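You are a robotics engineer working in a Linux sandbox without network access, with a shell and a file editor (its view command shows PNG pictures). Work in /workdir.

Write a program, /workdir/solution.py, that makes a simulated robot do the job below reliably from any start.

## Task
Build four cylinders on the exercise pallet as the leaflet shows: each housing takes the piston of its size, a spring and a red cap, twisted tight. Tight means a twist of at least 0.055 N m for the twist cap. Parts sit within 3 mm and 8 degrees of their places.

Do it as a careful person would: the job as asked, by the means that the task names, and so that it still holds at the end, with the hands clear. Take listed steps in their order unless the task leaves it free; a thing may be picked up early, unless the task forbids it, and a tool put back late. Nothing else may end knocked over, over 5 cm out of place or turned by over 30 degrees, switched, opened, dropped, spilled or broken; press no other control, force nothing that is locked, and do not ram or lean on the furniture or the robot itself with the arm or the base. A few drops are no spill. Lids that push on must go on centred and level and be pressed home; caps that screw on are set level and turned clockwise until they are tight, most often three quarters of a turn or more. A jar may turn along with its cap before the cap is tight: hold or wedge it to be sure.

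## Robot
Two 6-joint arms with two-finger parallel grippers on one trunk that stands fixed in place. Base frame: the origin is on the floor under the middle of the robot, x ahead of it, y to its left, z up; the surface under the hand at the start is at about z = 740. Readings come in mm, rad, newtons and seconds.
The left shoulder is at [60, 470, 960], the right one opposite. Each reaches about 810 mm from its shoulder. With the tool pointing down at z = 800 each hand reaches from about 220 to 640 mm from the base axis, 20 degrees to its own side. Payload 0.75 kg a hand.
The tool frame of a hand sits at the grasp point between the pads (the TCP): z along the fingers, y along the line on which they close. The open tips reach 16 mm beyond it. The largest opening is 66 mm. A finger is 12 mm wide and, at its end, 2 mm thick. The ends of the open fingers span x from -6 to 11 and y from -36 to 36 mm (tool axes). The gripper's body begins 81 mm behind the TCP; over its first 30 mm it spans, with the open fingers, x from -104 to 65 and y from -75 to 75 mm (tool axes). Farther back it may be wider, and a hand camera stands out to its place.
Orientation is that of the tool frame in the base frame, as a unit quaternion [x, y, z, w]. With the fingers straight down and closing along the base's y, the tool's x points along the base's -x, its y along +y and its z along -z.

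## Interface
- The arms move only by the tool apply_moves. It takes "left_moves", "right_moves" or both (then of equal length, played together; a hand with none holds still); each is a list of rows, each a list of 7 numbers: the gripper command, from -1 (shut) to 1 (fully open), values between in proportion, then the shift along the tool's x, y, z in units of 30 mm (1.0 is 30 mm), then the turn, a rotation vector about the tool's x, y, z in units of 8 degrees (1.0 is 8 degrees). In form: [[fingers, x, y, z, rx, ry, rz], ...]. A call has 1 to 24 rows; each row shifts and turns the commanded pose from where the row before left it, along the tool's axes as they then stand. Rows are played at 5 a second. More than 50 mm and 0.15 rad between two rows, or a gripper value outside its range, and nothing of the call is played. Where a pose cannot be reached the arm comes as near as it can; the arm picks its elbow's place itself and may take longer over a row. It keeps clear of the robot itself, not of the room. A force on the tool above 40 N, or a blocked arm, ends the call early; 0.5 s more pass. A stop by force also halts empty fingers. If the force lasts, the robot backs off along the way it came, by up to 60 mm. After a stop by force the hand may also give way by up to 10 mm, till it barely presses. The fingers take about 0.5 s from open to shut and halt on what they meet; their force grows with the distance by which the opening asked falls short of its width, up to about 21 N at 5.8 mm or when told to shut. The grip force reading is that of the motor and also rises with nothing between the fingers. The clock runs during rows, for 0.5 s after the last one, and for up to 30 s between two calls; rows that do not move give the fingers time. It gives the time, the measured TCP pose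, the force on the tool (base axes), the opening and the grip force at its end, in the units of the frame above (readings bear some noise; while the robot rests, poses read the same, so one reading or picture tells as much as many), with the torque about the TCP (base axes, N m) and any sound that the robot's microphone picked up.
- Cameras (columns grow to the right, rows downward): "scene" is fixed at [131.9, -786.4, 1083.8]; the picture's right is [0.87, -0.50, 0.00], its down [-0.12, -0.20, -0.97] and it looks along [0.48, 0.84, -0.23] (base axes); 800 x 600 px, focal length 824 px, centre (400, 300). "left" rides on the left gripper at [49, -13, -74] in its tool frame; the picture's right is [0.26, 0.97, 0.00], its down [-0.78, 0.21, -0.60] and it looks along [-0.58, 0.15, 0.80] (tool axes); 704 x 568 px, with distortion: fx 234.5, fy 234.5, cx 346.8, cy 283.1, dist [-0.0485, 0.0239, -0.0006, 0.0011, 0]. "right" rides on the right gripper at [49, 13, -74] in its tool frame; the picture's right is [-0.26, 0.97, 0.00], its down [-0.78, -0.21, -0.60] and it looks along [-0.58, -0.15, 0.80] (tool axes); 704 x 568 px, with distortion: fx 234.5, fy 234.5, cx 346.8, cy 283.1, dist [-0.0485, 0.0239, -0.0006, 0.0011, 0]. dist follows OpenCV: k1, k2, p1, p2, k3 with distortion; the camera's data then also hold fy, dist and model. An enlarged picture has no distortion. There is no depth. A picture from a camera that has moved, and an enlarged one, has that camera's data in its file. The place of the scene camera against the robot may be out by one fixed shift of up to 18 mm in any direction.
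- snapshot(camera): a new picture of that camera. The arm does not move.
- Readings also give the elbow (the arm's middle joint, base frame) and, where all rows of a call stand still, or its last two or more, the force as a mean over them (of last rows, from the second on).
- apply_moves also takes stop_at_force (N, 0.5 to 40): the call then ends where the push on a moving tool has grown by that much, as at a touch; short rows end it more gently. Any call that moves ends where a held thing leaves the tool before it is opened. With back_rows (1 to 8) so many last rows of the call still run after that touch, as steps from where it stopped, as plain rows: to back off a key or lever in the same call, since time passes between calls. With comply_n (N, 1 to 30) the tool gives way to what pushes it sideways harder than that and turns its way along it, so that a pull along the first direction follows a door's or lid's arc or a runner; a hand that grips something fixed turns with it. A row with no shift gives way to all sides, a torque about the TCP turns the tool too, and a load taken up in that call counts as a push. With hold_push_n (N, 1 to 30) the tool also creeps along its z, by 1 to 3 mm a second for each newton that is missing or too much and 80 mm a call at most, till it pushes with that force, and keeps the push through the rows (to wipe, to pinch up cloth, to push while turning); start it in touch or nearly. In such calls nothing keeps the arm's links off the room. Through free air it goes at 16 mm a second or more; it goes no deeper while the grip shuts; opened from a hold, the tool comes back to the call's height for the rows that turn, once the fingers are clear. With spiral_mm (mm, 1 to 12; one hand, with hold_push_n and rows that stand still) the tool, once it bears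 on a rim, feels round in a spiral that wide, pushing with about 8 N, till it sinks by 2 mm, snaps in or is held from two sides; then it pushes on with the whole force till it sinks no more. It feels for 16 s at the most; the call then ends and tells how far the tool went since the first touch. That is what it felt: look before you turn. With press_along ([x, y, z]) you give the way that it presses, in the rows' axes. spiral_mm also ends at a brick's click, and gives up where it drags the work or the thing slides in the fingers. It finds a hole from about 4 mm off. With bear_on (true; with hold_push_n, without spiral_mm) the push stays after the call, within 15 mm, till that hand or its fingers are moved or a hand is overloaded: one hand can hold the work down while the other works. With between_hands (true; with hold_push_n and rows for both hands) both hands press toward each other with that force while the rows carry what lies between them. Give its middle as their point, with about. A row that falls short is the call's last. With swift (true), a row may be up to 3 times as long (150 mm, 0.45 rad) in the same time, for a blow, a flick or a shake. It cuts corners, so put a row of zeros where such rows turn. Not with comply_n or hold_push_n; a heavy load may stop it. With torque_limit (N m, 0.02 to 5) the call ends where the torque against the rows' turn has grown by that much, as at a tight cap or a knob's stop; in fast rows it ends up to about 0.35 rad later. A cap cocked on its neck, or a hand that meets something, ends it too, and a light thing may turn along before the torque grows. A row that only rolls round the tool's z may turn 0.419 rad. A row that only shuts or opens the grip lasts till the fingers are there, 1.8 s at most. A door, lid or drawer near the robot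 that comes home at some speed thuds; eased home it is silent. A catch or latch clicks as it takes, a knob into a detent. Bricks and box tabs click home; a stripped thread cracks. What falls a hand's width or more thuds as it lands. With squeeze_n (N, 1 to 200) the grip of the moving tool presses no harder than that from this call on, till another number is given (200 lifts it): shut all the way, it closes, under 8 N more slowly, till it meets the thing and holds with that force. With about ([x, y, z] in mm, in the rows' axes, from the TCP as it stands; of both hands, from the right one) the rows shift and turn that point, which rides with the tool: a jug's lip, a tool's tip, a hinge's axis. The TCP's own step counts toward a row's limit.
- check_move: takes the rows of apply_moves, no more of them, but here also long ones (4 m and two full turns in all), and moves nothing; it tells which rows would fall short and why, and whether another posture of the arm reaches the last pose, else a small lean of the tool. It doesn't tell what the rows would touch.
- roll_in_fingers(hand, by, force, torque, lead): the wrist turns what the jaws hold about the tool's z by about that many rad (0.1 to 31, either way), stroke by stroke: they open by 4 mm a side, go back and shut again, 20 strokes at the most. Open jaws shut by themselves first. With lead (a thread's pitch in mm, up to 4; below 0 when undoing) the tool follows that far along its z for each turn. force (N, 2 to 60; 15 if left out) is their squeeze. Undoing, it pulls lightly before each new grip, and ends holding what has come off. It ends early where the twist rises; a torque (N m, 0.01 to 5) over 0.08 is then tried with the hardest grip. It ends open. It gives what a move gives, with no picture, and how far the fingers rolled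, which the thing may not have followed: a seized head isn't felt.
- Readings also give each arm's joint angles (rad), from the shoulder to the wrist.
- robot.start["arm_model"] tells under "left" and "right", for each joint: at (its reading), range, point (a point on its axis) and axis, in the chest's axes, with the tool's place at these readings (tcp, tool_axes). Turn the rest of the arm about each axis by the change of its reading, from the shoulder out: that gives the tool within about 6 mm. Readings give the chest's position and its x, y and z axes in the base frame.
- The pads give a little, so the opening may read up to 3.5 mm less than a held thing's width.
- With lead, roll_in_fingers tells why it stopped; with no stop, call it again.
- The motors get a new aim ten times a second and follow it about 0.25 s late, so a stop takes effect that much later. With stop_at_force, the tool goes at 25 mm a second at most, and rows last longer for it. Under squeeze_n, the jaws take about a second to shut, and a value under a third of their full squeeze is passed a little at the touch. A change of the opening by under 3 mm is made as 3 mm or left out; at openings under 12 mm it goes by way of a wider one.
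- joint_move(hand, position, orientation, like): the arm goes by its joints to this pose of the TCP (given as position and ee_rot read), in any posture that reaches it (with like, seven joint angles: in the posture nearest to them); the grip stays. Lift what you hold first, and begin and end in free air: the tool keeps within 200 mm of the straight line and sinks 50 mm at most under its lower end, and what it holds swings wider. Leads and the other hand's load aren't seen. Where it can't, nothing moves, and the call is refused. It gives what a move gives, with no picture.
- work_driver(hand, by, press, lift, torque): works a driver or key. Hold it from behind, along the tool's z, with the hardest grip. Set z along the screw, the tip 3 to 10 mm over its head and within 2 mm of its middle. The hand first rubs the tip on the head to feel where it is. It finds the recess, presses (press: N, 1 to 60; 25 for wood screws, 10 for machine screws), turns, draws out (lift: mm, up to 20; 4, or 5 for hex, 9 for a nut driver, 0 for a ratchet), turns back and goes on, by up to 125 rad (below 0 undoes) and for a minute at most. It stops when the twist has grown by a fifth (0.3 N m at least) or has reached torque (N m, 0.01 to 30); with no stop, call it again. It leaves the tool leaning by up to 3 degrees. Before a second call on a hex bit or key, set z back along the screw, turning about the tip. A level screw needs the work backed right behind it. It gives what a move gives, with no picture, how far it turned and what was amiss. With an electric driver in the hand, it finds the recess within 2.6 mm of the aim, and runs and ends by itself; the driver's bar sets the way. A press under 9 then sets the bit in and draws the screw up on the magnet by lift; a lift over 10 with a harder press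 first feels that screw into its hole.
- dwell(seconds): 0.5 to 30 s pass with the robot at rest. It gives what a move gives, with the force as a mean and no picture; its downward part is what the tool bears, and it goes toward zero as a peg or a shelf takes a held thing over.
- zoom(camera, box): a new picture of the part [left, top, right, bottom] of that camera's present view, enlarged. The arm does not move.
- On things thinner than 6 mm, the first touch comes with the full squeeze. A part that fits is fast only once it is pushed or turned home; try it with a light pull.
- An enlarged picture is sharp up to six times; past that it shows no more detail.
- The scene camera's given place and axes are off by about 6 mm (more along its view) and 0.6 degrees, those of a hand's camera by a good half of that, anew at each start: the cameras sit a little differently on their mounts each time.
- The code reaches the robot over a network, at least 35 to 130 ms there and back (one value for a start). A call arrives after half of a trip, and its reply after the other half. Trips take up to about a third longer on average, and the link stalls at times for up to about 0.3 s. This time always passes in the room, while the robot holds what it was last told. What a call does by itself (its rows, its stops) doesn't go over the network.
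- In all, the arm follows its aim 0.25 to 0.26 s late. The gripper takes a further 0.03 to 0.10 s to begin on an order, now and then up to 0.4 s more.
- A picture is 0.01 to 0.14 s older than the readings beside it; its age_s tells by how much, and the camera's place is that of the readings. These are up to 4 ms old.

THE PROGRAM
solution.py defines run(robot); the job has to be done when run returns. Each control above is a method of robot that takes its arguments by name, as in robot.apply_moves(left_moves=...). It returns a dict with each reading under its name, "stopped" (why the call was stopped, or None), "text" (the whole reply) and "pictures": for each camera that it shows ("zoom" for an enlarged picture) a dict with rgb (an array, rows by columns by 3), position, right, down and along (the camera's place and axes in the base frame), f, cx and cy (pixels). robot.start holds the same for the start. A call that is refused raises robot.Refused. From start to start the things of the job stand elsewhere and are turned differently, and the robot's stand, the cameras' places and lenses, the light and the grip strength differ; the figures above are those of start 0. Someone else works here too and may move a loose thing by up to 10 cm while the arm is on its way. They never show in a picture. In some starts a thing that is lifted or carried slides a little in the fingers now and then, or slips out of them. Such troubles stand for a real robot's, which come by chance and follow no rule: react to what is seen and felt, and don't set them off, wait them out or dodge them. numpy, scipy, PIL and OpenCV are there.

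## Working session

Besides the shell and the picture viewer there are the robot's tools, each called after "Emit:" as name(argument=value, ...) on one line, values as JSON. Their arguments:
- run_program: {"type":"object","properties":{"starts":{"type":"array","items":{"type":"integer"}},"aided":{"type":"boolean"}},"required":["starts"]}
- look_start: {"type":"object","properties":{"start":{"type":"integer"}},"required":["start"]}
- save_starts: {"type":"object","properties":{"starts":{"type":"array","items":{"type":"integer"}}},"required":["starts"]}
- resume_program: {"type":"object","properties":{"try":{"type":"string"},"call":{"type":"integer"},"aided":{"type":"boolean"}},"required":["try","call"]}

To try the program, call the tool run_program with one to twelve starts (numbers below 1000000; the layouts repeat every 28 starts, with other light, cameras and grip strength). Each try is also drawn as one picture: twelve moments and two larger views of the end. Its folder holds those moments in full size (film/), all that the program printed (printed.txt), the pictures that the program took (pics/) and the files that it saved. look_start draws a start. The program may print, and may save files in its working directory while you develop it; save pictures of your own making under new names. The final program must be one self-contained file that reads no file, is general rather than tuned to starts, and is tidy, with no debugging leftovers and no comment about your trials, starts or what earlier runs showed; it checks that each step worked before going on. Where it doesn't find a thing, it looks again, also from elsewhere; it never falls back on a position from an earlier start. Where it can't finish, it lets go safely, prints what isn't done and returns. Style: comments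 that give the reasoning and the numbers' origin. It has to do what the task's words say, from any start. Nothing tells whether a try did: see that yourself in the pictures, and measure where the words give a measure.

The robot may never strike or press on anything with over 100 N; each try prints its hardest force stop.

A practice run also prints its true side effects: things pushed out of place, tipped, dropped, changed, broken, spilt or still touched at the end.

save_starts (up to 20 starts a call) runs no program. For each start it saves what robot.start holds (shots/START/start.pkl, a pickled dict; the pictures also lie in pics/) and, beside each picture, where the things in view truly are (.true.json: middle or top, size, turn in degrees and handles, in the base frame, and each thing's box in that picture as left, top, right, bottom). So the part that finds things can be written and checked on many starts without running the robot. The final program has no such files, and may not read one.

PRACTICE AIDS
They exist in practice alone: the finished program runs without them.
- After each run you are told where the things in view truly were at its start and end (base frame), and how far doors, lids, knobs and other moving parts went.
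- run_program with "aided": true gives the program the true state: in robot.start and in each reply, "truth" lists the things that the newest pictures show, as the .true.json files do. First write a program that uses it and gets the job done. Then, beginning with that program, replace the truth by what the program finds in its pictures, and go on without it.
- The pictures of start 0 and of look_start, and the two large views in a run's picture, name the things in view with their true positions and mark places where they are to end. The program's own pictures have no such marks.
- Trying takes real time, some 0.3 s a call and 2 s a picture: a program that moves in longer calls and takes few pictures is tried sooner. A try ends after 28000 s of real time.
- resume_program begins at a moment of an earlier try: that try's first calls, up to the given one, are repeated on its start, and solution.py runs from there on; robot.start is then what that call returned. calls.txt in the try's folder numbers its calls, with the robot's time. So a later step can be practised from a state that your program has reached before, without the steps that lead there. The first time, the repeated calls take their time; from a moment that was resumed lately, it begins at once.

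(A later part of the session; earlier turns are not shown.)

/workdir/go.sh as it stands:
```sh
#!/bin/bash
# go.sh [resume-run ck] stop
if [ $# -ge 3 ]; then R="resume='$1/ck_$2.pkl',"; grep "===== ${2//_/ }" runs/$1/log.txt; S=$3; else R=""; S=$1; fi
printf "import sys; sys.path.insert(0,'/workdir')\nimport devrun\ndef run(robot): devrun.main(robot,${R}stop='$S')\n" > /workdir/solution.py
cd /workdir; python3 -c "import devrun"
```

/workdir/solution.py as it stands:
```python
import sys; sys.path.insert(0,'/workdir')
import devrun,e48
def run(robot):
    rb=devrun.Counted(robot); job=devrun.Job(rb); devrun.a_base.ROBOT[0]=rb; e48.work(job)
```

```bash
cd /workdir && cat src/f_finding.py src/g_calibration.py src/h_planning.py
```

```text
from e_room import *  # DEV
# ---------------------------------------------------------------- finding parts


def disc(r):
    a = np.arange(-int(r), int(r) + 1)
    return (np.hypot(*np.meshgrid(a, a)) <= r).astype(np.uint8)


def mean_in(mask, r):
    return cv2.filter2D(mask.astype(np.float32), -1, disc(r) / disc(r).sum())


class Ground:
    """A picture laid flat at the height of its middle, a cell to the mm."""

    def __init__(self, view, middle, half):
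        steps = np.arange(-half, half + 1.0)
        self.points = middle + np.stack(np.meshgrid(steps, steps, [0], indexing="ij"), -1)[:, :, 0]
        self.seen = view.shows(self.points.reshape(-1, 3)).reshape(len(steps), -1)
        blur = 0.3 * view.f / view.depth(middle)
        self.rgb = view.sample(cv2.GaussianBlur(view.rgb, (0, 0), blur), view.pixel(self.points))
        self.seen &= self.rgb.any(-1)  # the corners that undistorting leaves empty
        self.colour = colours(self.rgb, view.table)

    def shows(self, p, r):
        """Whether all within r of p is in the picture."""
        near = norm(self.points - p, axis=-1) < r
        return near.sum() > 3 * r * r and self.seen[near].all()

    def spots(self, kind):
        """Patches of the kind's colour and size as (score, point), the clearest first."""
        colour = self.colour
        if kind is SPRING:  # the ground shows through it: it is only darker than what is round it
            light = colour["light"].astype(np.float32)
            mask = cv2.morphologyEx(light, cv2.MORPH_CLOSE, disc(11)) - light > 0.22
            mask &= mean_in(colour["blue"] | colour["green"] | colour["brass"] | colour["red"], 3) < 0.1
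        else:
            mask = colour[kind.shape.colour]
        mask, r = mask & self.seen, kind.spot
        near, far = 1.3 * r + 6, 1.3 * r + 12
        around = (mean_in(mask, far) * far ** 2 - mean_in(mask, near) * near ** 2) / (far ** 2 - near ** 2)
        score = cv2.GaussianBlur(mean_in(mask, r) - around, (0, 0), 2)
        peaks = (score == cv2.dilate(score, disc(r + 5))) & (score > 0.3) & (mean_in(self.seen, r + 4) > 0.97)
        return sorted(zip(score[peaks], self.points[peaks]), key=lambda spot: -spot[0])

    def gaps(self):
        """For each cell, how far it is from the board or anything else on the table."""
        taken = (mean_in(self.seen & ~self.colour["table"], 1.5) > 0.6).astype(np.uint8)
        return cv2.distanceTransform(1 - taken, cv2.DIST_L2, 3).clip(0, 30) - cv2.distanceTransform(taken, cv2.DIST_L2, 3).clip(0, 30)


def sight(view, kind, T, reach, tilts, depth):
    """Fit a part within reach mm of pose T, and depth mm nearer or farther."""
    guesses = tipped(T, kind.middle, tilts)
    if kind is SPRING:
        guesses = [G @ pose(about_z(k * np.pi / 3)) for G in guesses for k in range(6)]
    return view.find(kind.shape, view.at_depths(guesses, kind.middle, (-depth, 0, depth)), reach, kind.grain)


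def tinted(view, kind, T):
    """The share of the part's body, at pose T, that has its colour in the picture."""
    if kind is SPRING:
        return 1.0
    P = apply(T, np.concatenate([ring(0.8 * r, z, step=r / 3)[:, :3] for r, z0, z1 in kind.hull for z in np.arange(z0 + 1, z1, 3)]))
    return colours(view.sample(view.rgb, view.pixel(P)[None]), view.table, 0.7)[kind.shape.colour].mean()


def wire_across(view, kind, T):
    """Whether a spring's wire runs across the rod of the piston at pose T. Down a bare rod
    the colour only fades; behind a wire it drops to nothing and comes back by half or more."""
    toward = np.arctan2(*(view.eye - T[:3, 3])[1::-1])
    P = np.array([[T[:3, 3] + 4.27 * level(toward + a) + z * UP for a in (-0.4, 0, 0.4)] for z in np.arange(23.4, 8, -0.25)])
    P = P[view.shows(P[:, 1])]
    if len(P) < 10:
        return False
    red, _, blue = np.log((view.sample(view.rgb, view.pixel(P)).mean(1) + 6) / (view.table + 6)).T
    tint = blue - red if kind is BLUE else red - blue
    sides = np.minimum(np.maximum.accumulate(tint), np.maximum.accumulate(tint[::-1])[::-1])
    return (sides - tint).max() > 0.3 * tint.max() > 0.1


def settled(part):
    """What stands on a flat surface is quite upright; a few degrees are the fit's error."""
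    axis = part.pose[:3, 2]
    if abs(axis[2]) > np.cos(5 * DEG):
        part.pose = turned(part.pose, swing(axis, UP * np.sign(axis[2])), part.middle)
    return part
from f_finding import *  # DEV
# ---------------------------------------------------------------- calibration
# The readings are degrees away from the truth. The errors behave like fixed
# offsets of the joints, so a few looks at the pallet find them for this start.


class Unfinished(Exception):
    """The job cannot go on."""


def viewpoint(arm, p, distance=240, least_lean=10):
    """A pose from which the camera looks down on p, clear of the fingers."""
    for lean in range(least_lean, 50, 5):
        R = leaning(arm.bearing(p), lean * DEG)
        H = pose(R, p - R @ (arm.mount()[:3, 3] + distance * about_y(-7 * DEG)[:, 2]))
        if arm.reaches(H) and apply(H, hand_points(66))[:, 0].min() > BODY:
            return H
    return None


def sweep(arm, H):
    arm.follow(arm.arc(arm.joints(H)))


def see_own_fingers(arm):
    """Find where the camera sits against the fingertips."""
    offsets = []
    for opening in (20, 40, 30, 50):
        arm.fingers(opening)
        view = arm.look(arm.hand[:3, 3], 52)
        view.covers = []
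        guesses = view.at_depths([arm.hand], np.zeros(3), np.arange(-12, 13, 2))
        score, T = view.find(Fingers(arm.width), guesses, 15, 0.4)
        note("fingers", arm.side, score, (inv(arm.hand) @ T)[:3, 3])  # DEV
        if score > 0.5:
            offsets.append((inv(arm.hand) @ T)[:3, 3])
        if len(offsets) == 2:
            arm.given_mount = shifted(arm.given_mount, -np.mean(offsets, 0))
            return arm.fingers(66)
    raise Unfinished(f"the {arm.side} camera does not show its fingers")


def see_table(arm):
    """Take the colour of the bare table under the hand."""
    ground = Ground(arm.look(), np.array([*arm.hand[:2, 3], TABLE]), 60)
    arm.table = np.median(ground.rgb[ground.seen], 0)


def seek_pallet(view, places):
    """Fit the pallet near one of these places, allowing for an arm that is not yet calibrated."""
    def fit(p, reach):
        guesses = [G for turn in range(-9, 10, 3) for G in tipped(pose(about_z(turn * DEG), p), np.zeros(3), ((0, 1), (4, 4)))]
        score, T = view.find(PALLET, view.at_depths(guesses, np.zeros(3), (-14, -7, 0, 7, 14)), reach, 1.5, keep=8)
        # Two pockets alone would also fit one row further on, so most of the plate must show.
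        return score * min(1, view.shows(apply(T, PALLET.top[:, :3])).mean() / 0.8), T

    score, T = max((fit(p, 45) for p in places), key=lambda f: f[0])
    # Away from where a search began the perspective is another, so it begins anew where it ended.
    again = fit(view.eye + (T[:3, 3] - view.eye) * (PLATE - view.eye[2]) / (T[2, 3] - view.eye[2]), 15)
    return max((score, T), again, key=lambda f: f[0])


def find_pallet(arm):
    """Look down on the table in front of the trunk, from the middle outward.
    Gives the picture that shows the pallet, and its pose."""
    for x, y in itertools.product((520, 420, 620), (40, 150, -70)):
        H = viewpoint(arm, np.array([x, y, TABLE + 25]))
        if H is not None:
            sweep(arm, H)
            view = arm.look([x, y, PLATE], 150)
            score, T = seek_pallet(view, [np.array([x, y + dy, PLATE]) for dy in (0, 50, -50)])
            note("pallet", score, T[:3, 3], rotvec(T[:3, :3]) / DEG)  # DEV
            if score > 0.55:
                return view, T
    raise Unfinished(f"the {arm.side} camera did not find the pallet")


def adjust(arms, sightings, pallet):
    """Choose both arms' errors and the pallet's place so that all sightings
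    (arm, joints, pallet in the camera's frame) agree. Gives the pallet's pose."""
    spread = np.r_[[3 * DEG] * 3, [6 * DEG] * 3, [DEG] * 3, [3.0] * 3]  # of the errors, weighed against 1 mm

    def pallet_at(x):
        return pose(about_z(x[26]), [x[24], x[25], PLATE])

    def misses(x):
        out = [x[:12] / spread, x[12:24] / spread]
        for arm, q, seen in sightings:
            errors = x[12 * arms.index(arm):][:12]
            H = arm.hand_at(q, errors)
            off = pallet_at(x) @ inv(H @ arm.mount(errors) @ seen)
            out += [apply(off, H[:3, 3]) - H[:3, 3], 2.5 * rotvec(off[:3, :3]) / DEG]
        return np.concatenate(out)

    start = np.r_[arms[0].errors, arms[1].errors, pallet[:2, 3], np.arctan2(pallet[1, 0], pallet[0, 0])]
    fit = least_squares(misses, start, loss="soft_l1", x_scale="jac")
    arms[0].errors, arms[1].errors = fit.x[:12], fit.x[12:24]
    adjust.rms = np.sqrt(np.mean(fit.fun[24:] ** 2))  # DEV
    return pallet_at(fit.x)


def calibrate(arms):
    """Gives the pallet's pose. The first arm ends at home, the second over the pallet."""
    for arm in arms:
        sweep(arm, arm.home)
        see_table(arm)
        see_own_fingers(arm)
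    sightings = []
    for arm in arms:
        view, T = find_pallet(arm)
        sightings.append((arm, arm.q, inv(view.camera) @ T))
        pallet, count = adjust(arms, sightings, T), 0
        # Turn, lean and roll in degrees, and height: each works other joints.
        for turn, lean, roll, height in ((0, 25, 35, 70), (0, 25, -35, 70), (-30, 42, 0, 60), (30, 42, 0, 60),
                                         (0, 30, 0, 60), (15, 35, 15, 80), (-15, 35, -15, 80)):
            R = leaning(arm.bearing(pallet[:3, 3]) + turn * DEG, lean * DEG, roll * DEG)
            H = pose(R, pallet[:3, 3] - R @ [15, 0, height / np.cos(lean * DEG)])
            if count < 4 and arm.reaches(H):
                sweep(arm, H)
                view = arm.look(pallet[:3, 3], 100)
                score, T = view.find(PALLET, [pallet], 15, 1.0)
                if score < 0.65:
                    score, T = seek_pallet(view, [pallet[:3, 3]])
                note("pallet", arm.side, score, T[:3, 3], rotvec(T[:3, :3]) / DEG)  # DEV
                if score > 0.55:
                    sightings.append((arm, arm.q, inv(view.camera) @ T))
                    pallet, count = adjust(arms, sightings, pallet), count + 1
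        if count < 3:
            raise Unfinished(f"the {arm.side} camera did not make out the pallet")
        if arm is arms[0]:
            sweep(arm, arm.home)
    note("calibrated", adjust.rms, pallet[:3, 3], np.arctan2(pallet[1, 0], pallet[0, 0]) / DEG, [a.errors[:9] / DEG for a in arms])  # DEV
    return pallet
from g_calibration import *  # DEV
# ---------------------------------------------------------------- planning
# The fingers always close across a part's axis. What counts then is the pitch,
# the angle between the hand and that axis: it is the hand's lean once the part
# is upright, and the far pockets are within reach only with a good lean.

PRESS = 22.0  # N on a cap while it is turned; with the joints' friction it stays short of the stop at 40
SPREAD = 28  # the fingers' opening on a cap's top, which leaves each 4 mm to its edge
STAGES = ((-175, 0), (-175, 70), (-175, -70), (-230, 0))  # bare table that both arms reach, from the pallet


@dataclass
class Grasp:
    cost: float
    arm: Arm
    hand: np.ndarray
    way: np.ndarray  # the way in, per mm of height
    opening: float


def gripping(kind, turn, pitch, past):
    """The hand's pose in the part's frame."""
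    R = leaning(turn, pitch)
    return pose(R, UP * kind.grip + R[:, 2] * past)


def carrying(X, foot, az, tilt, toward):
    """The pose of a hand that leans toward az and puts the foot of a part
    held as X there, the part's top tipped toward another azimuth."""
    R = swing(X[:3, 2], UP)
    R = rot(tilt * level(toward + np.pi / 2)) @ about_z(az + np.pi / 2 - np.arctan2(R[1, 1], R[0, 1])) @ R
    return pose(R, foot - R @ X[:3, 3])


def strain(arm, H):
    """A cost for a pose: the forearm's roll is the softest joint, and near a
    straight wrist or elbow small steps take large turns."""
    q = arm.joints(H)
    return 1.2 * abs(q[3]) + 10 * max(0, 0.45 - q[4]) + 6 * max(0, 0.7 - q[2])


def reaches_along(arm, H, way):
    return all(arm.reaches(shifted(H, -way * back)) for back in (-3, 40))


def way_in(room, arm, kind, X, pocket):
    """The best (cost, azimuth of the hand) for setting in a part held as X; None if there is none."""
    floor, options = room.floor(pocket), []
    for turn in np.arange(-70, 71, 10) * DEG:
        az = arm.bearing(floor) + turn
        H = carrying(X, floor + UP * kind.safe, az, kind.dip, arm.bearing(floor))
        lean = np.arccos(-H[2, 2]) / DEG  # past 50 degrees the camera is too low to see into the housing
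        if lean < 50 and reaches_along(arm, H, arm.slant(floor)):
            options.append((2 * abs(turn) + strain(arm, H) + 0.4 * max(0, lean - 40), az, H))
    for cost, az, H in sorted(options, key=lambda option: option[0]):
        if room.clearance(apply(H, hand_points(kind.width + 14)), room.built[pocket]) > 3:
            return cost, az
    return None


def frames(part):
    """The part's frame with its y level; for a spring, with either end as its top."""
    axis = part.pose[:3, 2]
    for z in (axis, -axis) if part.kind is SPRING else (axis,):
        y = unit(np.cross(UP, z)) if abs(z[2]) < 0.9999 else np.array([0, 1.0, 0])
        yield pose(np.c_[np.cross(y, z), y, z], part.middle - z * part.kind.middle[2])


def approach(room, arm, part, H):
    """The best way in and opening for the hand's pose H, as a Grasp; None if it would hit something."""
    p, best = H[:3, 3], None
    ways = arm.slant(p), arm.slant(p, 0.3), H[:3, 2] / -H[2, 2], -UP
    for (i, way), (j, spare) in itertools.product(enumerate(ways), enumerate((16, 11, 7))):
        cost = 0.4 * i + 0.6 * j
        if (best and cost >= best.cost) or not reaches_along(arm, H, way):
            continue
        P = apply(H, hand_points(part.kind.width + spare))
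        P = np.concatenate([P - way * back for back in (0, 4, 8, 13, 19, 27, 38)])
        hard, soft = room.clearance(P, [part]), part.headroom(P)
        own = part.distance(P)
        # The edge of the board or a hose only nudges a finger aside.
        cost += 2.5 * max(0, 4 - hard) + 1.5 * max(0, 3 - soft) + 1.5 * max(0, 3.5 - own)
        if hard > 1 and soft > -4 and own > 1 and (not best or cost < best.cost):
            best = Grasp(cost, arm, H, way, part.kind.width + spare)
    return best


def plan(room, arms, part, pocket):
    """The best grasp on a part that is meant for this pocket; None if there is none."""
    kind, options, pitches = part.kind, [], range(10, 111, 5)
    for arm in arms:
        # Straight in if it can be, and with some degrees to spare; else by way of
        # the table, where a part can be stood up, or at the least turned round.
        direct = {pitch: way_in(room, arm, kind, inv(gripping(kind, 0, pitch * DEG, kind.past)), pocket)
                  for pitch in pitches if pitch < 60}
        onward = {pitch: direct[pitch][0] + 1.5 * sum(not direct.get(pitch + d) for d in (-5, 5)) if direct.get(pitch)
                  else 12 + 0.2 * max(0, pitch - 55) if pitch <= 70 else 22 for pitch in pitches}
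        for F, turn, pitch in itertools.product(frames(part), range(0, 360, 15), pitches):
            H = F @ gripping(kind, turn * DEG, pitch * DEG, kind.past)
            lean = np.arccos(-H[2, 2])
            if abs(F[2, 2]) < 0.5:  # on a lying part, a leaning fingertip reaches low enough with its corner
                H = F @ gripping(kind, turn * DEG, pitch * DEG, kind.past * (1 - np.sin(lean)))
            if lean < 53 * DEG and abs(H[2, 1]) < 0.35 and arm.reaches(H):
                again = sum(apart(H, failed)[1] < 25 * DEG for failed in room.tried_on(part))
                cost = onward[pitch] + strain(arm, H) + 8 * abs(H[2, 1]) + 2 * abs(lean - 22 * DEG) + 5 * again
                options.append((cost, arm, H))
    best = None
    for cost, arm, H in sorted(options, key=lambda option: option[0]):
        if best and cost >= best.cost:
            break
        grasp = approach(room, arm, part, H)
        if grasp and (not best or grasp.cost + cost < best.cost):
            best = grasp
            best.cost += cost
    return best


def way_down(room, arms, arm, pocket):
    """The hand's pose that sets the held part down on the table for a better
    grasp: on its foot, or so nearly that it rights itself, or else lying."""
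    kind, X = arm.held.kind, arm.held.pose
    stages = [apply(room.pallet, [x, y, TABLE - PLATE]) for x, y in STAGES]
    stage = max(stages, key=lambda p: min([110] + [norm(part.middle - p) for part in room.loose]))
    for tilt in (0, 6, 12, 18, kind.tilts[-1][0]):
        options = []
        for az in np.arange(0, 360, 20) * DEG:
            H = carrying(X, stage, az, tilt * DEG, az)
            H = shifted(H, UP * (TABLE - Part(kind, H @ X).lowest))
            if reaches_along(arm, H, -UP) and room.clearance(apply(H, hand_points(kind.width + 14))) > 1.5:
                cost = strain(arm, H)
                if tilt > 45:
                    grasp = plan(room, arms, Part(kind, H @ X), pocket)
                    cost += grasp.cost if grasp else 99
                options.append((cost, H))
        if options:
            return min(options, key=lambda option: option[0])[1]
    return None


def strokes(room, arms, pocket):
    """The arm, and its poses 4 degrees apart, for turning this pocket's cap by 52 degrees
    clockwise. The first arm is preferred. A leaning fingertip bears with its lower corner."""
    top, options = apply(room.built[pocket][-1].pose, UP * CAP.shape.height), []
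    for arm, lean, turn in itertools.product(arms, range(15, 50, 5), range(-30, 31, 10)):
        axes = [leaning(arm.bearing(top) + (turn + a) * DEG, lean * DEG) for a in range(26, -27, -4)]
        poses = [pose(R, top - R @ [5.05, 0, 0]) for R in axes]
        if all(reaches_along(arm, H, arm.slant(top)) and within(inverse(arm.side, arm.bearing_down(H, PRESS)), RANGES)
               and room.clearance(apply(H, hand_points(SPREAD)), room.built[pocket]) > 3 for H in (poses[0], poses[-1])):
            cost = max(strain(arm, H) for H in poses) + abs(turn * DEG) + abs(lean - 25) * DEG + 1.5 * arms.index(arm)
            options.append((cost, arm, poses))
    if not options:
        raise Unfinished("neither hand can twist a cap")
    return min(options, key=lambda option: option[0])[1:]
```

```bash
cd /workdir && cat src/i_job.py
```

```text
from h_planning import *  # DEV
# ---------------------------------------------------------------- the job

SLIGHTLY = ((0, 1), (9, 6))  # the tilts tried on a part whose pose is roughly known
TIGHT = 0.06  # N m, a little over the task's 0.055
OVERHEAD = 757.0  # the height at which parts are sought from above: the middle of one on a board


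class Job:
    def __init__(self, robot):
        self.arms = [Arm(robot, side) for side in ("left", "right")]
        self.arm = self.arms[0]  # the one at work; the other waits at home
        self.room = Room()
        self.blanks = []  # (kind, point) of spots that turned out to be something else
        self.last_seen = {}  # where a part of each kind was before it went missing
        self.twists = {pocket: [] for pocket in LEAFLET}  # what each stroke on its cap felt
        self.misses = 0  # how often the held part has failed to go in

    # ------------------------------------------------------------ getting about

    def travel(self, arm, H):
        """Take the hand to H over everything that is known or may be in the way."""
        if arm is not self.arm:
            self.travel(self.arm, self.arm.home)
            self.arm = arm
        P = hand_points(round(arm.opening if arm.held is None else arm.held.kind.width))
        if arm.held:
            P = np.r_[P, apply(arm.held.pose, arm.held.kind.skin)]
        ends = [apply(T, P) for T in (arm.hand, H)]
        need = min(15, *map(self.room.clearance, ends)) - 1

        def clear(Q):
            # A part not yet seen may stand up to 785 high, so the hand climbs away from both ends.
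            least = min(800, *(E[:, 2].min() + 0.4 * norm(Q[0, :2] - E[0, :2]) for E in ends))
            return Q[:, 2].min() > least - 3 and self.room.clearance(Q) > need

        for lift in (0, 0.05, 0.1, 0.15, 0.22, 0.3):
            path = arm.arc(arm.joints(H), lift)
            if all(clear(apply(arm.hand_at(q), P)) for q in path):
                break
        note("  travel", arm.side, H[:3, 3], "lift", lift, "rows", len(path), "q", arm.joints(H))  # DEV
        arm.follow(path)

    def recover(self):
        """After a mishap: keep what the fingers still hold, and get clear."""
        arm = self.arm
        if arm.held and not self.holds(arm):
            self.last_seen[arm.held.kind] = arm.hand[:3, 3]
            arm.held = None
        if arm.held is None:
            arm.fingers(max(arm.opening, arm.width + 12))
        if arm.hand[2, 3] < 860:
            with suppress(Mishap):  # a joint may be at its end
                arm.rise(30)
        if arm.adrift:
            arm.anchor()

    @staticmethod
    def holds(arm):
        """The pads give by up to 3.5 mm."""
        return -4.5 < arm.width - arm.held.kind.width < 1.5

    # ------------------------------------------------------------ finding

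    def missing(self):
        """The kinds of which some are still to be built in."""
        return {kind for pocket, kinds in LEAFLET.items() for kind in kinds[len(self.room.built[pocket]):]}

    def scan(self, point, wanted, least):
        """Look down on the table round a point and bring the list of loose parts
        up to date. Spots count from the score least. Gives the wanted parts seen."""
        point, room = np.array([*point[:2], OVERHEAD]), self.room
        arm = self.arms[int(point[1] < room.pallet[1, 3])]
        if abs(point[1] - room.pallet[1, 3]) < 80 and point[0] < room.pallet[0, 3]:
            arm = self.arm
        H = viewpoint(arm, point)
        if H is None:
            return []
        self.travel(arm, H)
        view = arm.look()
        ground, found = Ground(view, point, 120), []
        show(view, [], "scan")  # DEV

        def shows_at(part):
            return view.eye + (part.middle - view.eye) * (OVERHEAD - view.eye[2]) / (part.middle[2] - view.eye[2])

        for kind in [kind for kind in KINDS if kind in self.missing()]:
            spots = ground.spots(kind)
            old = [part for part in room.loose if part.kind is kind and ground.shows(shows_at(part), kind.spot + 10)]
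            for part in old:
                here = any(norm(p - shows_at(part)) < 10 for _, p in spots)
                if not here or (kind is wanted and norm(part.middle - point) < 40):
                    room.loose.remove(part)  # gone, or about to be taken and so measured anew
            for score, p in spots:
                view.covers = [(part.kind.bulk, part.pose) for part in room.parts]
                known = any(part.kind is kind and norm(p - shows_at(part)) < 10 for part in room.loose)
                before = [part for part in old if norm(p - shows_at(part)) < 10]
                blank = any(k is kind and norm(p - q) < 8 for k, q in self.blanks)
                if known or not view.shows(p[None])[0]:
                    continue
                # Many things look like a spring from afar, so unwanted ones count only where they may be in the way.
                worth = score > least if kind is wanted else score > 0.6 and (kind is not SPRING or norm(p - point) < 60)
                if before or (worth and not blank and room.fixtures(p[None]) > 4):
                    part = self.recognise(arm, kind, p)
                    if part:
                        room.loose.append(part)
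                        found.append(part)
                    else:
                        self.blanks.append((kind, p))
        return [part for part in found if part.kind is wanted]

    def recognise(self, arm, kind, p):
        """The part that makes a spot at p, if an enlarged picture bears it out."""
        view = arm.look(p, 58)
        view.covers += self.room.covers()
        score, T = sight(view, kind, pose(p=p - kind.middle), 10, kind.tilts, 7)
        part = Part(kind, T)
        note("  recognise", kind.name, score, part.middle, "tilt", angle(T[:3, 2], UP) / DEG, "low", part.lowest, "tint", tinted(view, kind, T))  # DEV
        show(view, [(kind.shape, T)], "rec")  # DEV
        if score < kind.clear or tinted(view, kind, T) < 0.6 or not TABLE - 12 < part.lowest < BOARD + 20:
            return None
        view.covers.append((kind.bulk, T))
        part.gaps = Ground(view, np.array([*part.middle[:2], BOARD]), 45).gaps()
        return settled(part)

    def seek(self, kind):
        """A loose part of this kind, just seen from straight above."""
        room = self.room
        for part in room.loose:
            if part.kind is kind and part.lowest > PLATE - 10:  # it has just missed its place
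                return part
        side = -1 if kind in (SPRING, CAP) else 1  # where its board is
        grid = [(x, side * y) for y in (220, 370, -220, -370, 500, -500) for x in (-50, 110)]
        grid += [(-170, y) for y in (0, 180, -180, 360, -360)] + [(140, 0)]
        for least in (0.6, 0.3):
            places = [apply(room.pallet, [x, y, 0]) for x, y in grid]
            if kind in self.last_seen:  # it has been moved by 100 mm at the most, or has rolled
                near = [self.last_seen[kind] + [x, y, 0] for x, y in ((0, 0), (-80, 0), (0, 70), (0, -70), (70, 0))]
                places = near + sorted(places, key=lambda p: norm(p - near[0]))
            for _ in range(50):
                known = sorted((part for part in room.loose if part.kind is kind), key=self.order)
                if not known and not places:
                    break
                point = known[0].middle if known else places.pop(0)
                for part in self.scan(point, kind, least):
                    if norm(part.middle[:2] - point[:2]) < 40:
                        self.last_seen.pop(kind, None)
                        return part
                if known:
                    note("  GONE", kind.name, point)  # DEV
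                    room.loose = [part for part in room.loose if part is not known[0]]
                    places = [point + [x, y, 0] for x, y in ((-80, 0), (0, 70), (0, -70), (70, 0))] + places
            self.blanks = []
        raise Unfinished(f"no {kind.name} was found")

    def order(self, part):
        """Parts that gave no trouble come first, and of them the one just set down or else the nearest."""
        return len(self.room.tried_on(part)), norm(part.middle - apply(self.room.pallet, [*STAGES[0], 0]))

    def watch(self, arm, part, reach):
        """Measure a loose part from close by."""
        view = arm.look(part.middle, part.kind.shape.radius + reach + 14)
        view.covers += self.room.covers([part])
        score, T = sight(view, part.kind, part.pose, reach, SLIGHTLY, reach / 2)
        note("  watch", part.kind.name, score, "moved", apply(T, part.kind.middle) - part.middle, "tilt", angle(T[:3, 2], UP) / DEG, "low", Part(part.kind, T).lowest)  # DEV
        show(view, [(part.kind.shape, T)], "watch")  # DEV
        if score < part.kind.clear - 0.1:
            self.room.loose.remove(part)
            self.last_seen[part.kind] = part.middle
            raise Mishap(f"the {part.kind.name} is not where it was")
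        part.pose = T
        settled(part)

    def measure_held(self, arm, sunk=False):
        """Measure how the part sits in the fingers. It can only slide, or swing about the line
        between them; as it mostly has done neither, another pose must fit clearly better."""
        part, kind = arm.held, arm.held.kind
        view = arm.look(arm.load.middle, kind.shape.radius + 24)
        view.covers += self.room.covers()
        prior = arm.load.pose  # DEV
        score, T = view.find(kind.shape, [arm.load.pose], 2.5, 0.4)
        if sunk:  # with its foot hidden in the housing, the fit cannot tell its distance
            T = arm.load.pose
        if score < kind.clear:
            for a in range(-60, 61, 20):
                other, S = sight(view, kind, turned(arm.load.pose, rot(arm.hand[:3, 1] * a * DEG), arm.hand[:3, 3]), 8, SLIGHTLY, 4)
                X = inv(arm.hand) @ S
                if other > max(score + 0.05, kind.clear) and abs(apply(X, kind.middle)[1]) < 1.5:
                    score, T = other, S
        X = inv(arm.hand) @ T
        note("  held", score, "slid", X[:3, 3] - part.pose[:3, 3], "swung", angle(X[:3, 2], part.pose[:3, 2]) / DEG, "pitch", angle(X[:3, 2], -UP) / DEG, "w", arm.width, "y", apply(X, UP * kind.grip)[1])  # DEV
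        show(view, [(part.kind.shape, T)], "held", (prior, arm.hand))  # DEV
        if score < kind.clear / 2 or not self.holds(arm):
            raise Mishap(f"the {kind.name} is not in the fingers as it was")
        if score > kind.clear - 0.05:
            part.pose = X

    # ------------------------------------------------------------ taking and setting down

    def take(self, part, pocket):
        kind = part.kind
        for _ in range(3):
            grasp = plan(self.room, self.arms, part, pocket)
            if grasp is None:
                self.room.tried.append(pose(p=part.middle))
                raise Mishap(f"no way to grasp the {kind.name}")
            arm, H, way = grasp.arm, grasp.hand, grasp.way
            note(" grasp", arm.side, "cost", grasp.cost, "lean", np.arccos(-H[2, 2]) / DEG, "pitch", angle(-H[:3, 2], part.pose[:3, 2]) / DEG, "way", way, "open", grasp.opening)  # DEV
            self.room.tried.append(H)
            arm.opening = grasp.opening
            # The part is sure to show between the fingers only from straight behind the grasp.
            behind = shifted(H, 40 * H[:3, 2] / H[2, 2])
            self.travel(arm, behind if arm.reaches(behind) else shifted(H, -40 * way))
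            middle, axis = part.middle, part.pose[:3, 2]
            self.watch(arm, part, 16)
            if angle(axis, part.pose[:3, 2]) < 9 * DEG:
                break
            self.room.tried.pop()
        H = turned(shifted(H, part.middle - middle), swing(axis, part.pose[:3, 2]), part.middle)
        if apart(arm.hand, shifted(H, -40 * way))[0] > 12:
            arm.glide(shifted(H, -36 * way), 10)
        offset, height = H[:3, 3] - part.middle, 1.2 if kind is CAP or abs(axis[2]) < 0.5 else 2.0
        for _ in range(3):
            arm.home_in(pose(H[:3, :3], part.middle + offset), way, (2.0, 2.0, height))
            self.watch(arm, part, 5)
            miss = arm.hand[:3, 3] - part.middle - offset
            if norm(miss[:2]) < 2.8 and abs(miss[2]) < height + 0.5:
                break
        else:
            raise Mishap(f"the hand did not get to the {kind.name}")
        arm.fingers(0, kind.squeeze)
        note("  shut", "miss", miss, "w", arm.width)  # DEV
        X = inv(arm.hand) @ part.pose
        X[1, 3] -= apply(X, kind.middle)[1]  # the fingers have centred it
        if kind is SPRING and X[2, 2] > 0:  # its top is the end toward the hand
            X = X @ pose(about_y(np.pi), 2 * kind.middle)
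        arm.held = Part(kind, X)
        self.room.loose.remove(part)
        if not self.holds(arm):
            arm.held, arm.opening = None, grasp.opening
            self.room.loose.append(part)
            raise Mishap(f"the fingers did not close on the {kind.name}")
        arm.rise(32)

    def release(self, arm):
        """Open the fingers and lift them off. Gives the part, where it was let go."""
        part = arm.load
        arm.held = None
        arm.fingers(part.kind.width + 14, part.kind.squeeze)
        arm.rise(28)
        return part

    def set_down(self, arm, pocket):
        H = way_down(self.room, self.arms, arm, pocket)
        if H is None:
            raise Unfinished(f"there is no place to set the {arm.held.kind.name} down")
        self.travel(arm, shifted(H, 25 * UP))
        self.measure_held(arm)

        arm.glide(shifted(arm.hand, UP * (TABLE + 7 - arm.load.lowest)), 4)
        lag = arm.lag
        while arm.load.lowest > TABLE + 0.6 and arm.lag < lag + 2:
            arm.shift(-UP * np.clip(arm.load.lowest - TABLE, 1, 2.5))
        note("  set down", arm.load.lowest - TABLE, "tilt", angle(arm.load.pose[:3, 2], UP) / DEG)  # DEV
        self.room.loose.append(self.release(arm))

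    # ------------------------------------------------------------ building

    def see_housing(self, arm, pocket, other):
        """The foot of the pocket's housing, as a picture from here has it: its 0.7 mm of play
        and the arm's remaining error, about as much, then cancel. The part other may hide some of it."""
        floor = self.room.floor(pocket)
        if not self.room.built[pocket]:
            return floor
        housing = self.room.built[pocket][0]
        view = arm.look(floor + 18 * UP, 40)
        view.covers += [(other.kind.bulk, other.pose)] + self.room.covers([housing])
        guesses = view.at_depths([pose(p=floor)], housing.kind.middle, (-2, 0, 2))
        score, T = view.find(housing.kind.shape, guesses, 3, 0.5, freedom=3)
        note("    housing", score, T[:3, 3] - floor, "n", len(view.last[0]))  # DEV
        show(view, [(housing.kind.shape, T)], "housing", housing.pose)  # DEV
        housing.pose = T if score > 0.45 and norm(T[:3, 3] - floor) < 3.5 else pose(p=floor)
        return housing.pose[:3, 3]

    def insert(self, arm, pocket, az):
        """Bring the held part in short of its place with one edge low. That edge dips
        in, and as the part moves on, the wall that it meets centres it. True if it is in."""
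        kind, floor = arm.held.kind, self.room.floor(pocket)
        way, bearing = arm.slant(floor), arm.bearing(floor)
        axes = about_z(bearing)  # outward, sideways, up
        drop = kind.hull[0][0] * np.sin(abs(kind.dip))  # of the low edge below the foot's middle
        # A spring comes in upright and passes over the rod first; a cap has to clear the housing's wall.
        entry = axes @ [-kind.short, -0.3, kind.mouth + drop + {SPRING: 5, CAP: 2.4}.get(kind, 1.6)]
        self.travel(arm, carrying(arm.held.pose, floor + entry - 22 * way, az, kind.dip, bearing))
        self.measure_held(arm)
        floor = self.see_housing(arm, pocket, arm.load)
        H = carrying(arm.held.pose, floor + entry, az, kind.dip, bearing)
        if not reaches_along(arm, H, way):
            return False  # the part has swung in the fingers
        arm.home_in(H, way, (0.9 if kind is SPRING else 1.4, 0.9, 1.2), arm.held.pose[:3, 3])

        def foot():
            return (arm.load.pose[:3, 3] - floor) @ axes

        # Each step goes only onward, so that no joint has to cross its band. The arm also
        # sticks for a step in free air, so a halt counts as a touch only at the mouth.
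        lag = arm.lag
        for _ in range(16):
            (x, y, z), push = foot(), arm.lag - lag
            note("    lower", foot(), "push", push)  # DEV
            resting = kind.dip and push > 1.3 and abs(z - kind.mouth) < drop + 0.3
            if z < kind.goal + 0.4 or push > 5 or (z < kind.safe and push > 1.5 and (x > 1.0 or not resting)):
                break
            down = 0.3 if resting and x < 1.0 else np.clip(z - kind.goal, 1, 2)
            out = 1.5 - x if resting else -x if z < kind.mouth + drop - 0.5 else 0
            arm.shift(axes @ [np.clip(out, 0.15 * down, 1.5), np.clip(-y, 0, 0.7), -down])
        self.measure_held(arm, sunk=kind.mouth - kind.safe > 2)
        note("  down", foot(), "spare", kind.safe - foot()[2], "tilt", arm.load.pose[:2, 2] @ axes[:2, :2] / DEG)  # DEV
        return foot()[2] < kind.safe and norm(foot()[:2]) < 4

    def at_home(self, arm, pocket, kind):
        """The part in its place, if the picture shows it there."""
        built = self.room.built[pocket]
        home = Part(kind, pose(p=self.room.floor(pocket) + UP * kind.seat))
        floor = self.see_housing(arm, pocket, home)
        view = arm.look(home.middle, 40)
        view.covers += self.room.covers(built[1:] if kind is not CAP else built)
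        if kind in (SPRING, BLUE, BRASS):  # only the rod shows; if it stood too high, it would seem off centre
            rod = LEAFLET[pocket][1]
            seat = pose(p=floor + UP * rod.seat)
            score, T = view.find(ROD_ENDS[rod], [seat], 10, 0.3, freedom=2)
            good = score > 0.4 and apart(T, seat)[0] < 2.5 and (kind is rod or wire_across(view, rod, T))
            show(view, [(ROD_ENDS[rod], T)], "seated", seat)  # DEV
        else:
            seat = pose(p=floor + UP * kind.seat)
            score, T = sight(view, kind, seat, 5, ((0, 1), (6, 6)), 2)
            off = T[:3, 3] - seat[:3, 3]
            good = score > 0.4 and norm(off[:2]) < 2.5 and abs(off[2]) < 2 and angle(T[:3, 2], UP) < 2.5 * DEG
            show(view, [(kind.shape, T)], "seated", seat)  # DEV
        note(" seated?", kind.name, good, score, T[:3, 3] - seat[:3, 3], "tilt", angle(T[:3, 2], UP) / DEG)  # DEV
        if kind is CAP:  # the fingertips will be aimed by it
            home.pose[:2, 3] = T[:2, 3]
        return home if good else None

    def confirm(self, arm, pocket, kind):
        """Check on a part that should be home, from two places if need be. It then counts
        as built, or as loose where it is seen, or as missing."""
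        room, floor = self.room, self.room.floor(pocket)
        part = self.at_home(arm, pocket, kind)
        H = viewpoint(arm, floor + 25 * UP, 140, 15)
        if part is None and H is not None:
            self.travel(arm, H)
            part = self.at_home(arm, pocket, kind)
        if part:
            return room.built[pocket].append(part)
        view = arm.look(floor + UP * (kind.mouth + 8), 50)
        view.covers += room.covers()
        score, T = sight(view, kind, pose(p=floor + UP * kind.mouth), 14, SLIGHTLY + kind.tilts[1:], 5)
        note(" astray", score, T[:3, 3] - floor, "tilt", angle(T[:3, 2], UP) / DEG)  # DEV
        show(view, [(kind.shape, T)], "astray")  # DEV
        if score > kind.clear - 0.1:
            room.loose.append(Part(kind, T))
        else:
            self.last_seen[kind] = floor

    def turn_cap(self, pocket):
        """One stroke with both fingertips pressed on the cap's top. A grip on its rim would take the
        housing along; this way the housing is wedged against the pocket's floor. Notes the twist
        felt in the stroke's first 39 degrees, in which a fresh cap still runs free: its stop is at 45."""
        built = self.room.built[pocket]
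        top = apply(built[-1].pose, UP * CAP.shape.height)
        arm, poses = strokes(self.room, sorted(self.arms, key=lambda arm: arm is not self.arm), pocket)
        way, arm.opening = arm.slant(top), SPREAD
        self.travel(arm, shifted(poses[0], -22 * way))
        built.pop()
        self.confirm(arm, pocket, CAP)
        if built[-1].kind is not CAP:
            return
        shift = (built[-1].middle - top) * [1, 1, 0]
        poses = [shifted(H, shift) for H in poses]
        if apart(arm.hand, poses[0])[0] > 40:
            self.travel(arm, shifted(poses[0], -22 * way))
        arm.home_in(shifted(poses[0], 2.5 * UP), way, (1.5, 1.5, 2))
        arm.play([arm.bearing_down(poses[0], PRESS * t) for t in (0.1, 0.25, 0.5, 0.75, 1, 1)])
        aims, felt = [arm.bearing_down(H, PRESS, onward) for H, onward in zip(poses, poses[1:])], []
        for piece in (aims[:4], aims[4:7], aims[7:10], aims[10:]):
            arm.play(piece)
            felt.append(arm.twist(top + shift))
        H = arm.hand
        note("  twist", arm.side, "lean", np.arccos(-poses[0][2, 2]) / DEG, "drift", apply(H, [5.05, 0, 0]) - top - shift, "F", arm.reply[arm.side + "_force"][2], np.array(felt) * 100)  # DEV
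        arm.play([arm.bearing_down(H, PRESS * t) for t in (0.5, 0)] + [arm.bearing_down(shifted(H, UP * z), 0) for z in (8, 16, 22)])
        self.twists[pocket].append(np.mean(felt[:3]))

    def gain(self, pocket):
        """The twist that the cap has taken at its stop: that of the last two strokes, less the first one's,
        which is all friction. Pressed as they are, the fingertips give about 0.11 N m before they slide."""
        felt = self.twists[pocket]
        return np.mean(felt[-2:]) - felt[0] if len(felt) >= 3 else 0.0

    def advance(self, pocket, step):
        """Do the next thing toward this step of the leaflet. True once it is done."""
        kind, built, arm = LEAFLET[pocket][step], self.room.built[pocket], self.arm
        if len(built) > step:
            if kind is not CAP:
                return True
            if self.gain(pocket) < TIGHT and len(self.twists[pocket]) < 6:
                self.turn_cap(pocket)
                return False
            built.pop()
            self.confirm(arm, pocket, CAP)
            note(" GAIN", self.gain(pocket) * 100, len(self.twists[pocket]))  # DEV
            return len(built) > step
        self.twists[pocket] = []
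        if arm.held is None:
            self.misses = 0
            self.take(self.seek(kind), pocket)
            return False
        route = way_in(self.room, arm, kind, arm.held.pose, pocket)
        if route is None or self.misses >= 4:
            self.set_down(arm, pocket)
        elif self.insert(arm, pocket, route[1]):
            self.release(arm)
            self.confirm(arm, pocket, kind)
        else:
            self.misses += 1
            arm.rise(25)
        return False

    def carry_out(self, pocket, step):
        shaken, self.room.tried = False, []
        for _ in range(50):
            try:
                if shaken:
                    self.recover()
                    shaken = False
                if self.advance(pocket, step):
                    return
            except (Mishap, self.arm.robot.Refused) as mishap:
                note("MISHAP", mishap)  # DEV
                shaken = True
        raise Unfinished(f"the {LEAFLET[pocket][step].name} would not go into the {pocket} pocket")

    def work(self):
        if self.room.pallet is None:  # DEV
            self.room.pallet = calibrate(self.arms[::-1])  # DEV
        #FINAL self.room.pallet = calibrate(self.arms[::-1])
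        for step, pocket in itertools.product(range(4), LEAFLET):
            if len(self.room.built[pocket]) > step:  # DEV
                continue  # DEV
            self.checkpoint(f"{step} {pocket}")  # DEV
            self.carry_out(pocket, step)
        self.checkpoint("end")  # DEV

    def leave(self):
        """Put down whatever is still held, and take the hand away."""
        arm = self.arm
        for _ in range(3):
            with suppress(Mishap, Unfinished, arm.robot.Refused):
                if arm.held or arm.adrift:
                    self.recover()
                if arm.held:
                    self.set_down(arm, next(iter(LEAFLET)))
                if self.room.pallet is None:
                    return sweep(arm, arm.home)
                return self.travel(arm, arm.home)

    def report(self):
        for pocket, kinds in LEAFLET.items():
            lacking = [kind.name for kind in kinds[len(self.room.built[pocket]):]]
            if lacking:
                print(f"Not done: the {pocket} cylinder lacks its {', '.join(lacking)}.")
            elif self.gain(pocket) < TIGHT:
                print(f"Not sure: the {pocket} cap is on and was turned, but not felt to be tight.")
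            else:
                print(f"The {pocket} cylinder is built; its cap took {self.gain(pocket):.2f} N m.")


def run(robot):
    job = Job(robot)
    try:
        job.work()
    except (Unfinished, Mishap, robot.Refused) as reason:
        print(f"Stopped: {reason}.")
    finally:
        job.leave()
        job.report()
```

```bash
cd /workdir && cat devrun.py build.py lg.sh dv.py; nproc
```

```text
# dev harness
import sys; sys.path.insert(0,'/workdir/src')
import pickle,os,glob,json,time,traceback
import a_base
from i_job import *
import c_parts
TIMES=[]
SHAPES={**{k.name:k.shape for k in KINDS},**{k.name+' bulk':k.bulk for k in KINDS},'pallet':PALLET,'blue end':ROD_ENDS[BLUE],'brass end':ROD_ENDS[BRASS]}
a_base.NAMES.update({id(S):n for n,S in SHAPES.items()})
KIND={k.name:k for k in KINDS}
def loadview(path):
    d=np.load(path); covers,items,extra=pickle.loads(d['rest'].tobytes())
    v=View(dict(rgb=cv2.imdecode(d['png'],1),f=float(d['f']),cx=d['centre'][0]+.5,cy=d['centre'][1]+.5),d['camera'],d['table'])
    v.covers=[(SHAPES[n] if isinstance(n,str) else Fingers(n),T) for n,T in covers]
    return v,items,extra
class Counted:
    def __init__(s,robot,n=0): s.__dict__.update(r=robot,n=n,start=robot.start,Refused=robot.Refused)
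    def __getattr__(s,name):
        if name.startswith('__'): raise AttributeError(name)
        def f(**k):
            if s.n>LIMIT[0]: raise Stop()
            s.n+=1; t=time.time(); r=getattr(s.r,name)(**k); rows=len(k.get('left_moves',k.get('right_moves',[])))
            TIMES.append((name,rows,time.time()-t,len(r.get('pictures',{}))))
            if r.get('stopped'): note('STOPPED',r['stopped'])
            if 'truth' in r and name=='zoom': TRUTH[0]=r['truth']
            if r.get('sound'): note('SOUND',r['sound'])
            return r
        return f
    def __getstate__(s): return {'n':s.n}
    def __setstate__(s,d): s.__dict__.update(d)
TRUTH=[None]
_note=a_base.note
def true_line(near):
    T=TRUTH[0]
    if T is None: return ''
    things=T['things'] if isinstance(T,dict) else T
    D={t['name'].split()[-1]:t for t in things if norm(np.array(t['centre'][:2])-near[:2])<30}
    s=' '.join(f"{k}{np.array(t['centre'][:2],int)} t{t['tilt']} z{np.array(t['foot_top_z'],int)}" for k,t in D.items() if k in('cap','housing'))
    return s+(' yaw %d REL %d'%(D['housing']['yaw'],(D['cap']['yaw']-D['housing']['yaw'])%360) if 'cap' in D and 'housing' in D else '')
_look=Arm.look
def look(arm,point=None,half=None):
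    v=_look(arm,point,half)
    if point is not None and TRUTH[0] is not None and 800<point[2]<830:
        s=true_line(np.array(point))
        if 'REL' in s: note('      TRUE',s)
    return v
Arm.look=look
class Stop(BaseException): pass
class Pk(pickle.Pickler):
    def persistent_id(s,o): return o.name if isinstance(o,Kind) else None
class Un(pickle.Unpickler):
    def find_class(s,m,n): return super().find_class('i_job' if n=='Part' else m,n)
    def persistent_load(s,n): return [k for k in KINDS if k.name==n][0]
STOP=[None]; LIMIT=[10**6]; BUDGET=[170]; T0=time.time()
def checkpoint(job,name):
    rb=job.arms[0].robot
    for a in job.arms: a.reply={k:v for k,v in a.reply.items() if k!='pictures'}
    with open(f"ck_{name.replace(' ','_')}.pkl",'wb') as f: Pk(f).dump(job)
    note('=====',name,'t',int(job.arm.reply['time_s']),'real',int(time.time()-T0))
    LIMIT[0]=rb.n+BUDGET[0]
    if STOP[0] and name.startswith(STOP[0]): raise Stop()
Job.checkpoint=checkpoint
def load(path):
    return Un(open(path if path.startswith('/') else '/workdir/runs/'+path,'rb')).load()
def start_no(): return int(os.getcwd().split('start')[-1].split('_')[0])
def main(robot,resume=None,stop=None,work=None):
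    STOP[0]=stop
    if resume:
        job=load(resume); rb=job.arms[0].robot; rb.__dict__.update(r=robot,start=robot.start,Refused=robot.Refused)
    else:
        rb=Counted(robot); job=Job(rb)
    a_base.ROBOT[0]=rb
    try:
        (work or Job.work)(job); job.leave(); job.report(); print('DONE')
    except Stop: print('stop')
    except Exception:
        e=traceback.format_exc(); note(e); print(e[-200:])
    for n in {t[0] for t in TIMES}: note(n,len([t for t in TIMES if t[0]==n]),'rows',sum(t[1] for t in TIMES if t[0]==n),'time',sum(t[2] for t in TIMES if t[0]==n))
    note('cpu',time.process_time())
    print('calls',rb.n,'real',int(time.time()-T0))
import re,glob
out=['''"""Builds four cylinders on the exercise pallet: housings, pistons, springs, then caps twisted tight.

The arms are soft and their readings are degrees off, so the program first calibrates each arm and its
camera on the pallet. It finds parts by colour, fits their outlines in enlarged pictures, and measures
each again before it grasps it, in the fingers, and in its place. Lengths are in mm, in the base frame.
"""
''']
for f in sorted(glob.glob('/workdir/src/[a-z]_*.py')):
    s=re.sub(r'# DEV-BEGIN.*?# DEV-END\n','',open(f).read(),flags=re.S)
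    s=''.join(l for l in s.splitlines(True) if not l.rstrip().endswith('# DEV'))
    s=s.replace('#FINAL ','').replace(' as mishap:',':')
    out.append(s.strip('\n')+'\n')
open('/workdir/final.py','w').write(out[0]+'\n\n'.join(out[1:]))
#!/bin/bash
d=$(ls -d /workdir/runs/${1}* | tail -1); grep -v "${2:-recognise\|travel}" $d/log.txt | cut -c1-${3:-140}
from devrun import *
from montage import montage
def overlay(v,S,T,size=560,mask=False,label=''):
    s,T2=v.refine(S,T,(2,)); P,uv,n,miss,w=v.last
    c=(uv.min(0)+uv.max(0))/2; h=max(np.ptp(uv,axis=0).max()*.62,50); k=size/(2*h)
    M=np.array([[k,0,size/2-k*c[0]],[0,k,size/2-k*c[1]]])
    rgb=(255*(v.rgb/255.)**.7).astype(np.uint8)
    if mask and S.colour: rgb=np.where(v.beside(S.colour)[...,None]>0,rgb,rgb//2+np.array([0,50,60],np.uint8))
    im=cv2.warpAffine(rgb[:,:,::-1].copy(),M,(size,size),flags=cv2.INTER_CUBIC)
    for u,ww in zip(uv,w): cv2.circle(im,tuple(np.round(M@[*u,1]).astype(int)),2,(0,int(255*ww),int(255*(1-ww))),-1)
    cv2.putText(im,'%s %.2f n%d'%(label,s,len(w)),(5,18),0,.55,(255,255,255),2)
    return im
2
```

```bash
cd /workdir && sed -i 's/good = score > 0.4 and apart(T, seat)\[0\] < 2.5/good = score > 0.35 and apart(T, seat)[0] < 2.5/' src/i_job.py && ./go.sh zzz && cat solution.py && cat > sm.sh <<'EOF'
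#!/bin/bash
for d in /workdir/runs/${1}_*; do echo "## $(basename $d) $(grep '=====' $d/log.txt | tail -1) $(grep cpu $d/log.txt | cut -d' ' -f2-)"; grep "MISHAP\|STOPPED\|SOUND\|GONE\|astray\|False\|Error\|Unfinished\|spare -\|LAG\|set down" $d/log.txt | cut -c1-${2:-110} | uniq -f1 | head -${3:-14}; grep GAIN $d/log.txt | cut -d' ' -f4- | tr '\n' '|'; echo; done
EOF
```

```text
import sys; sys.path.insert(0,'/workdir')
import devrun
def run(robot): devrun.main(robot,stop='zzz')
```

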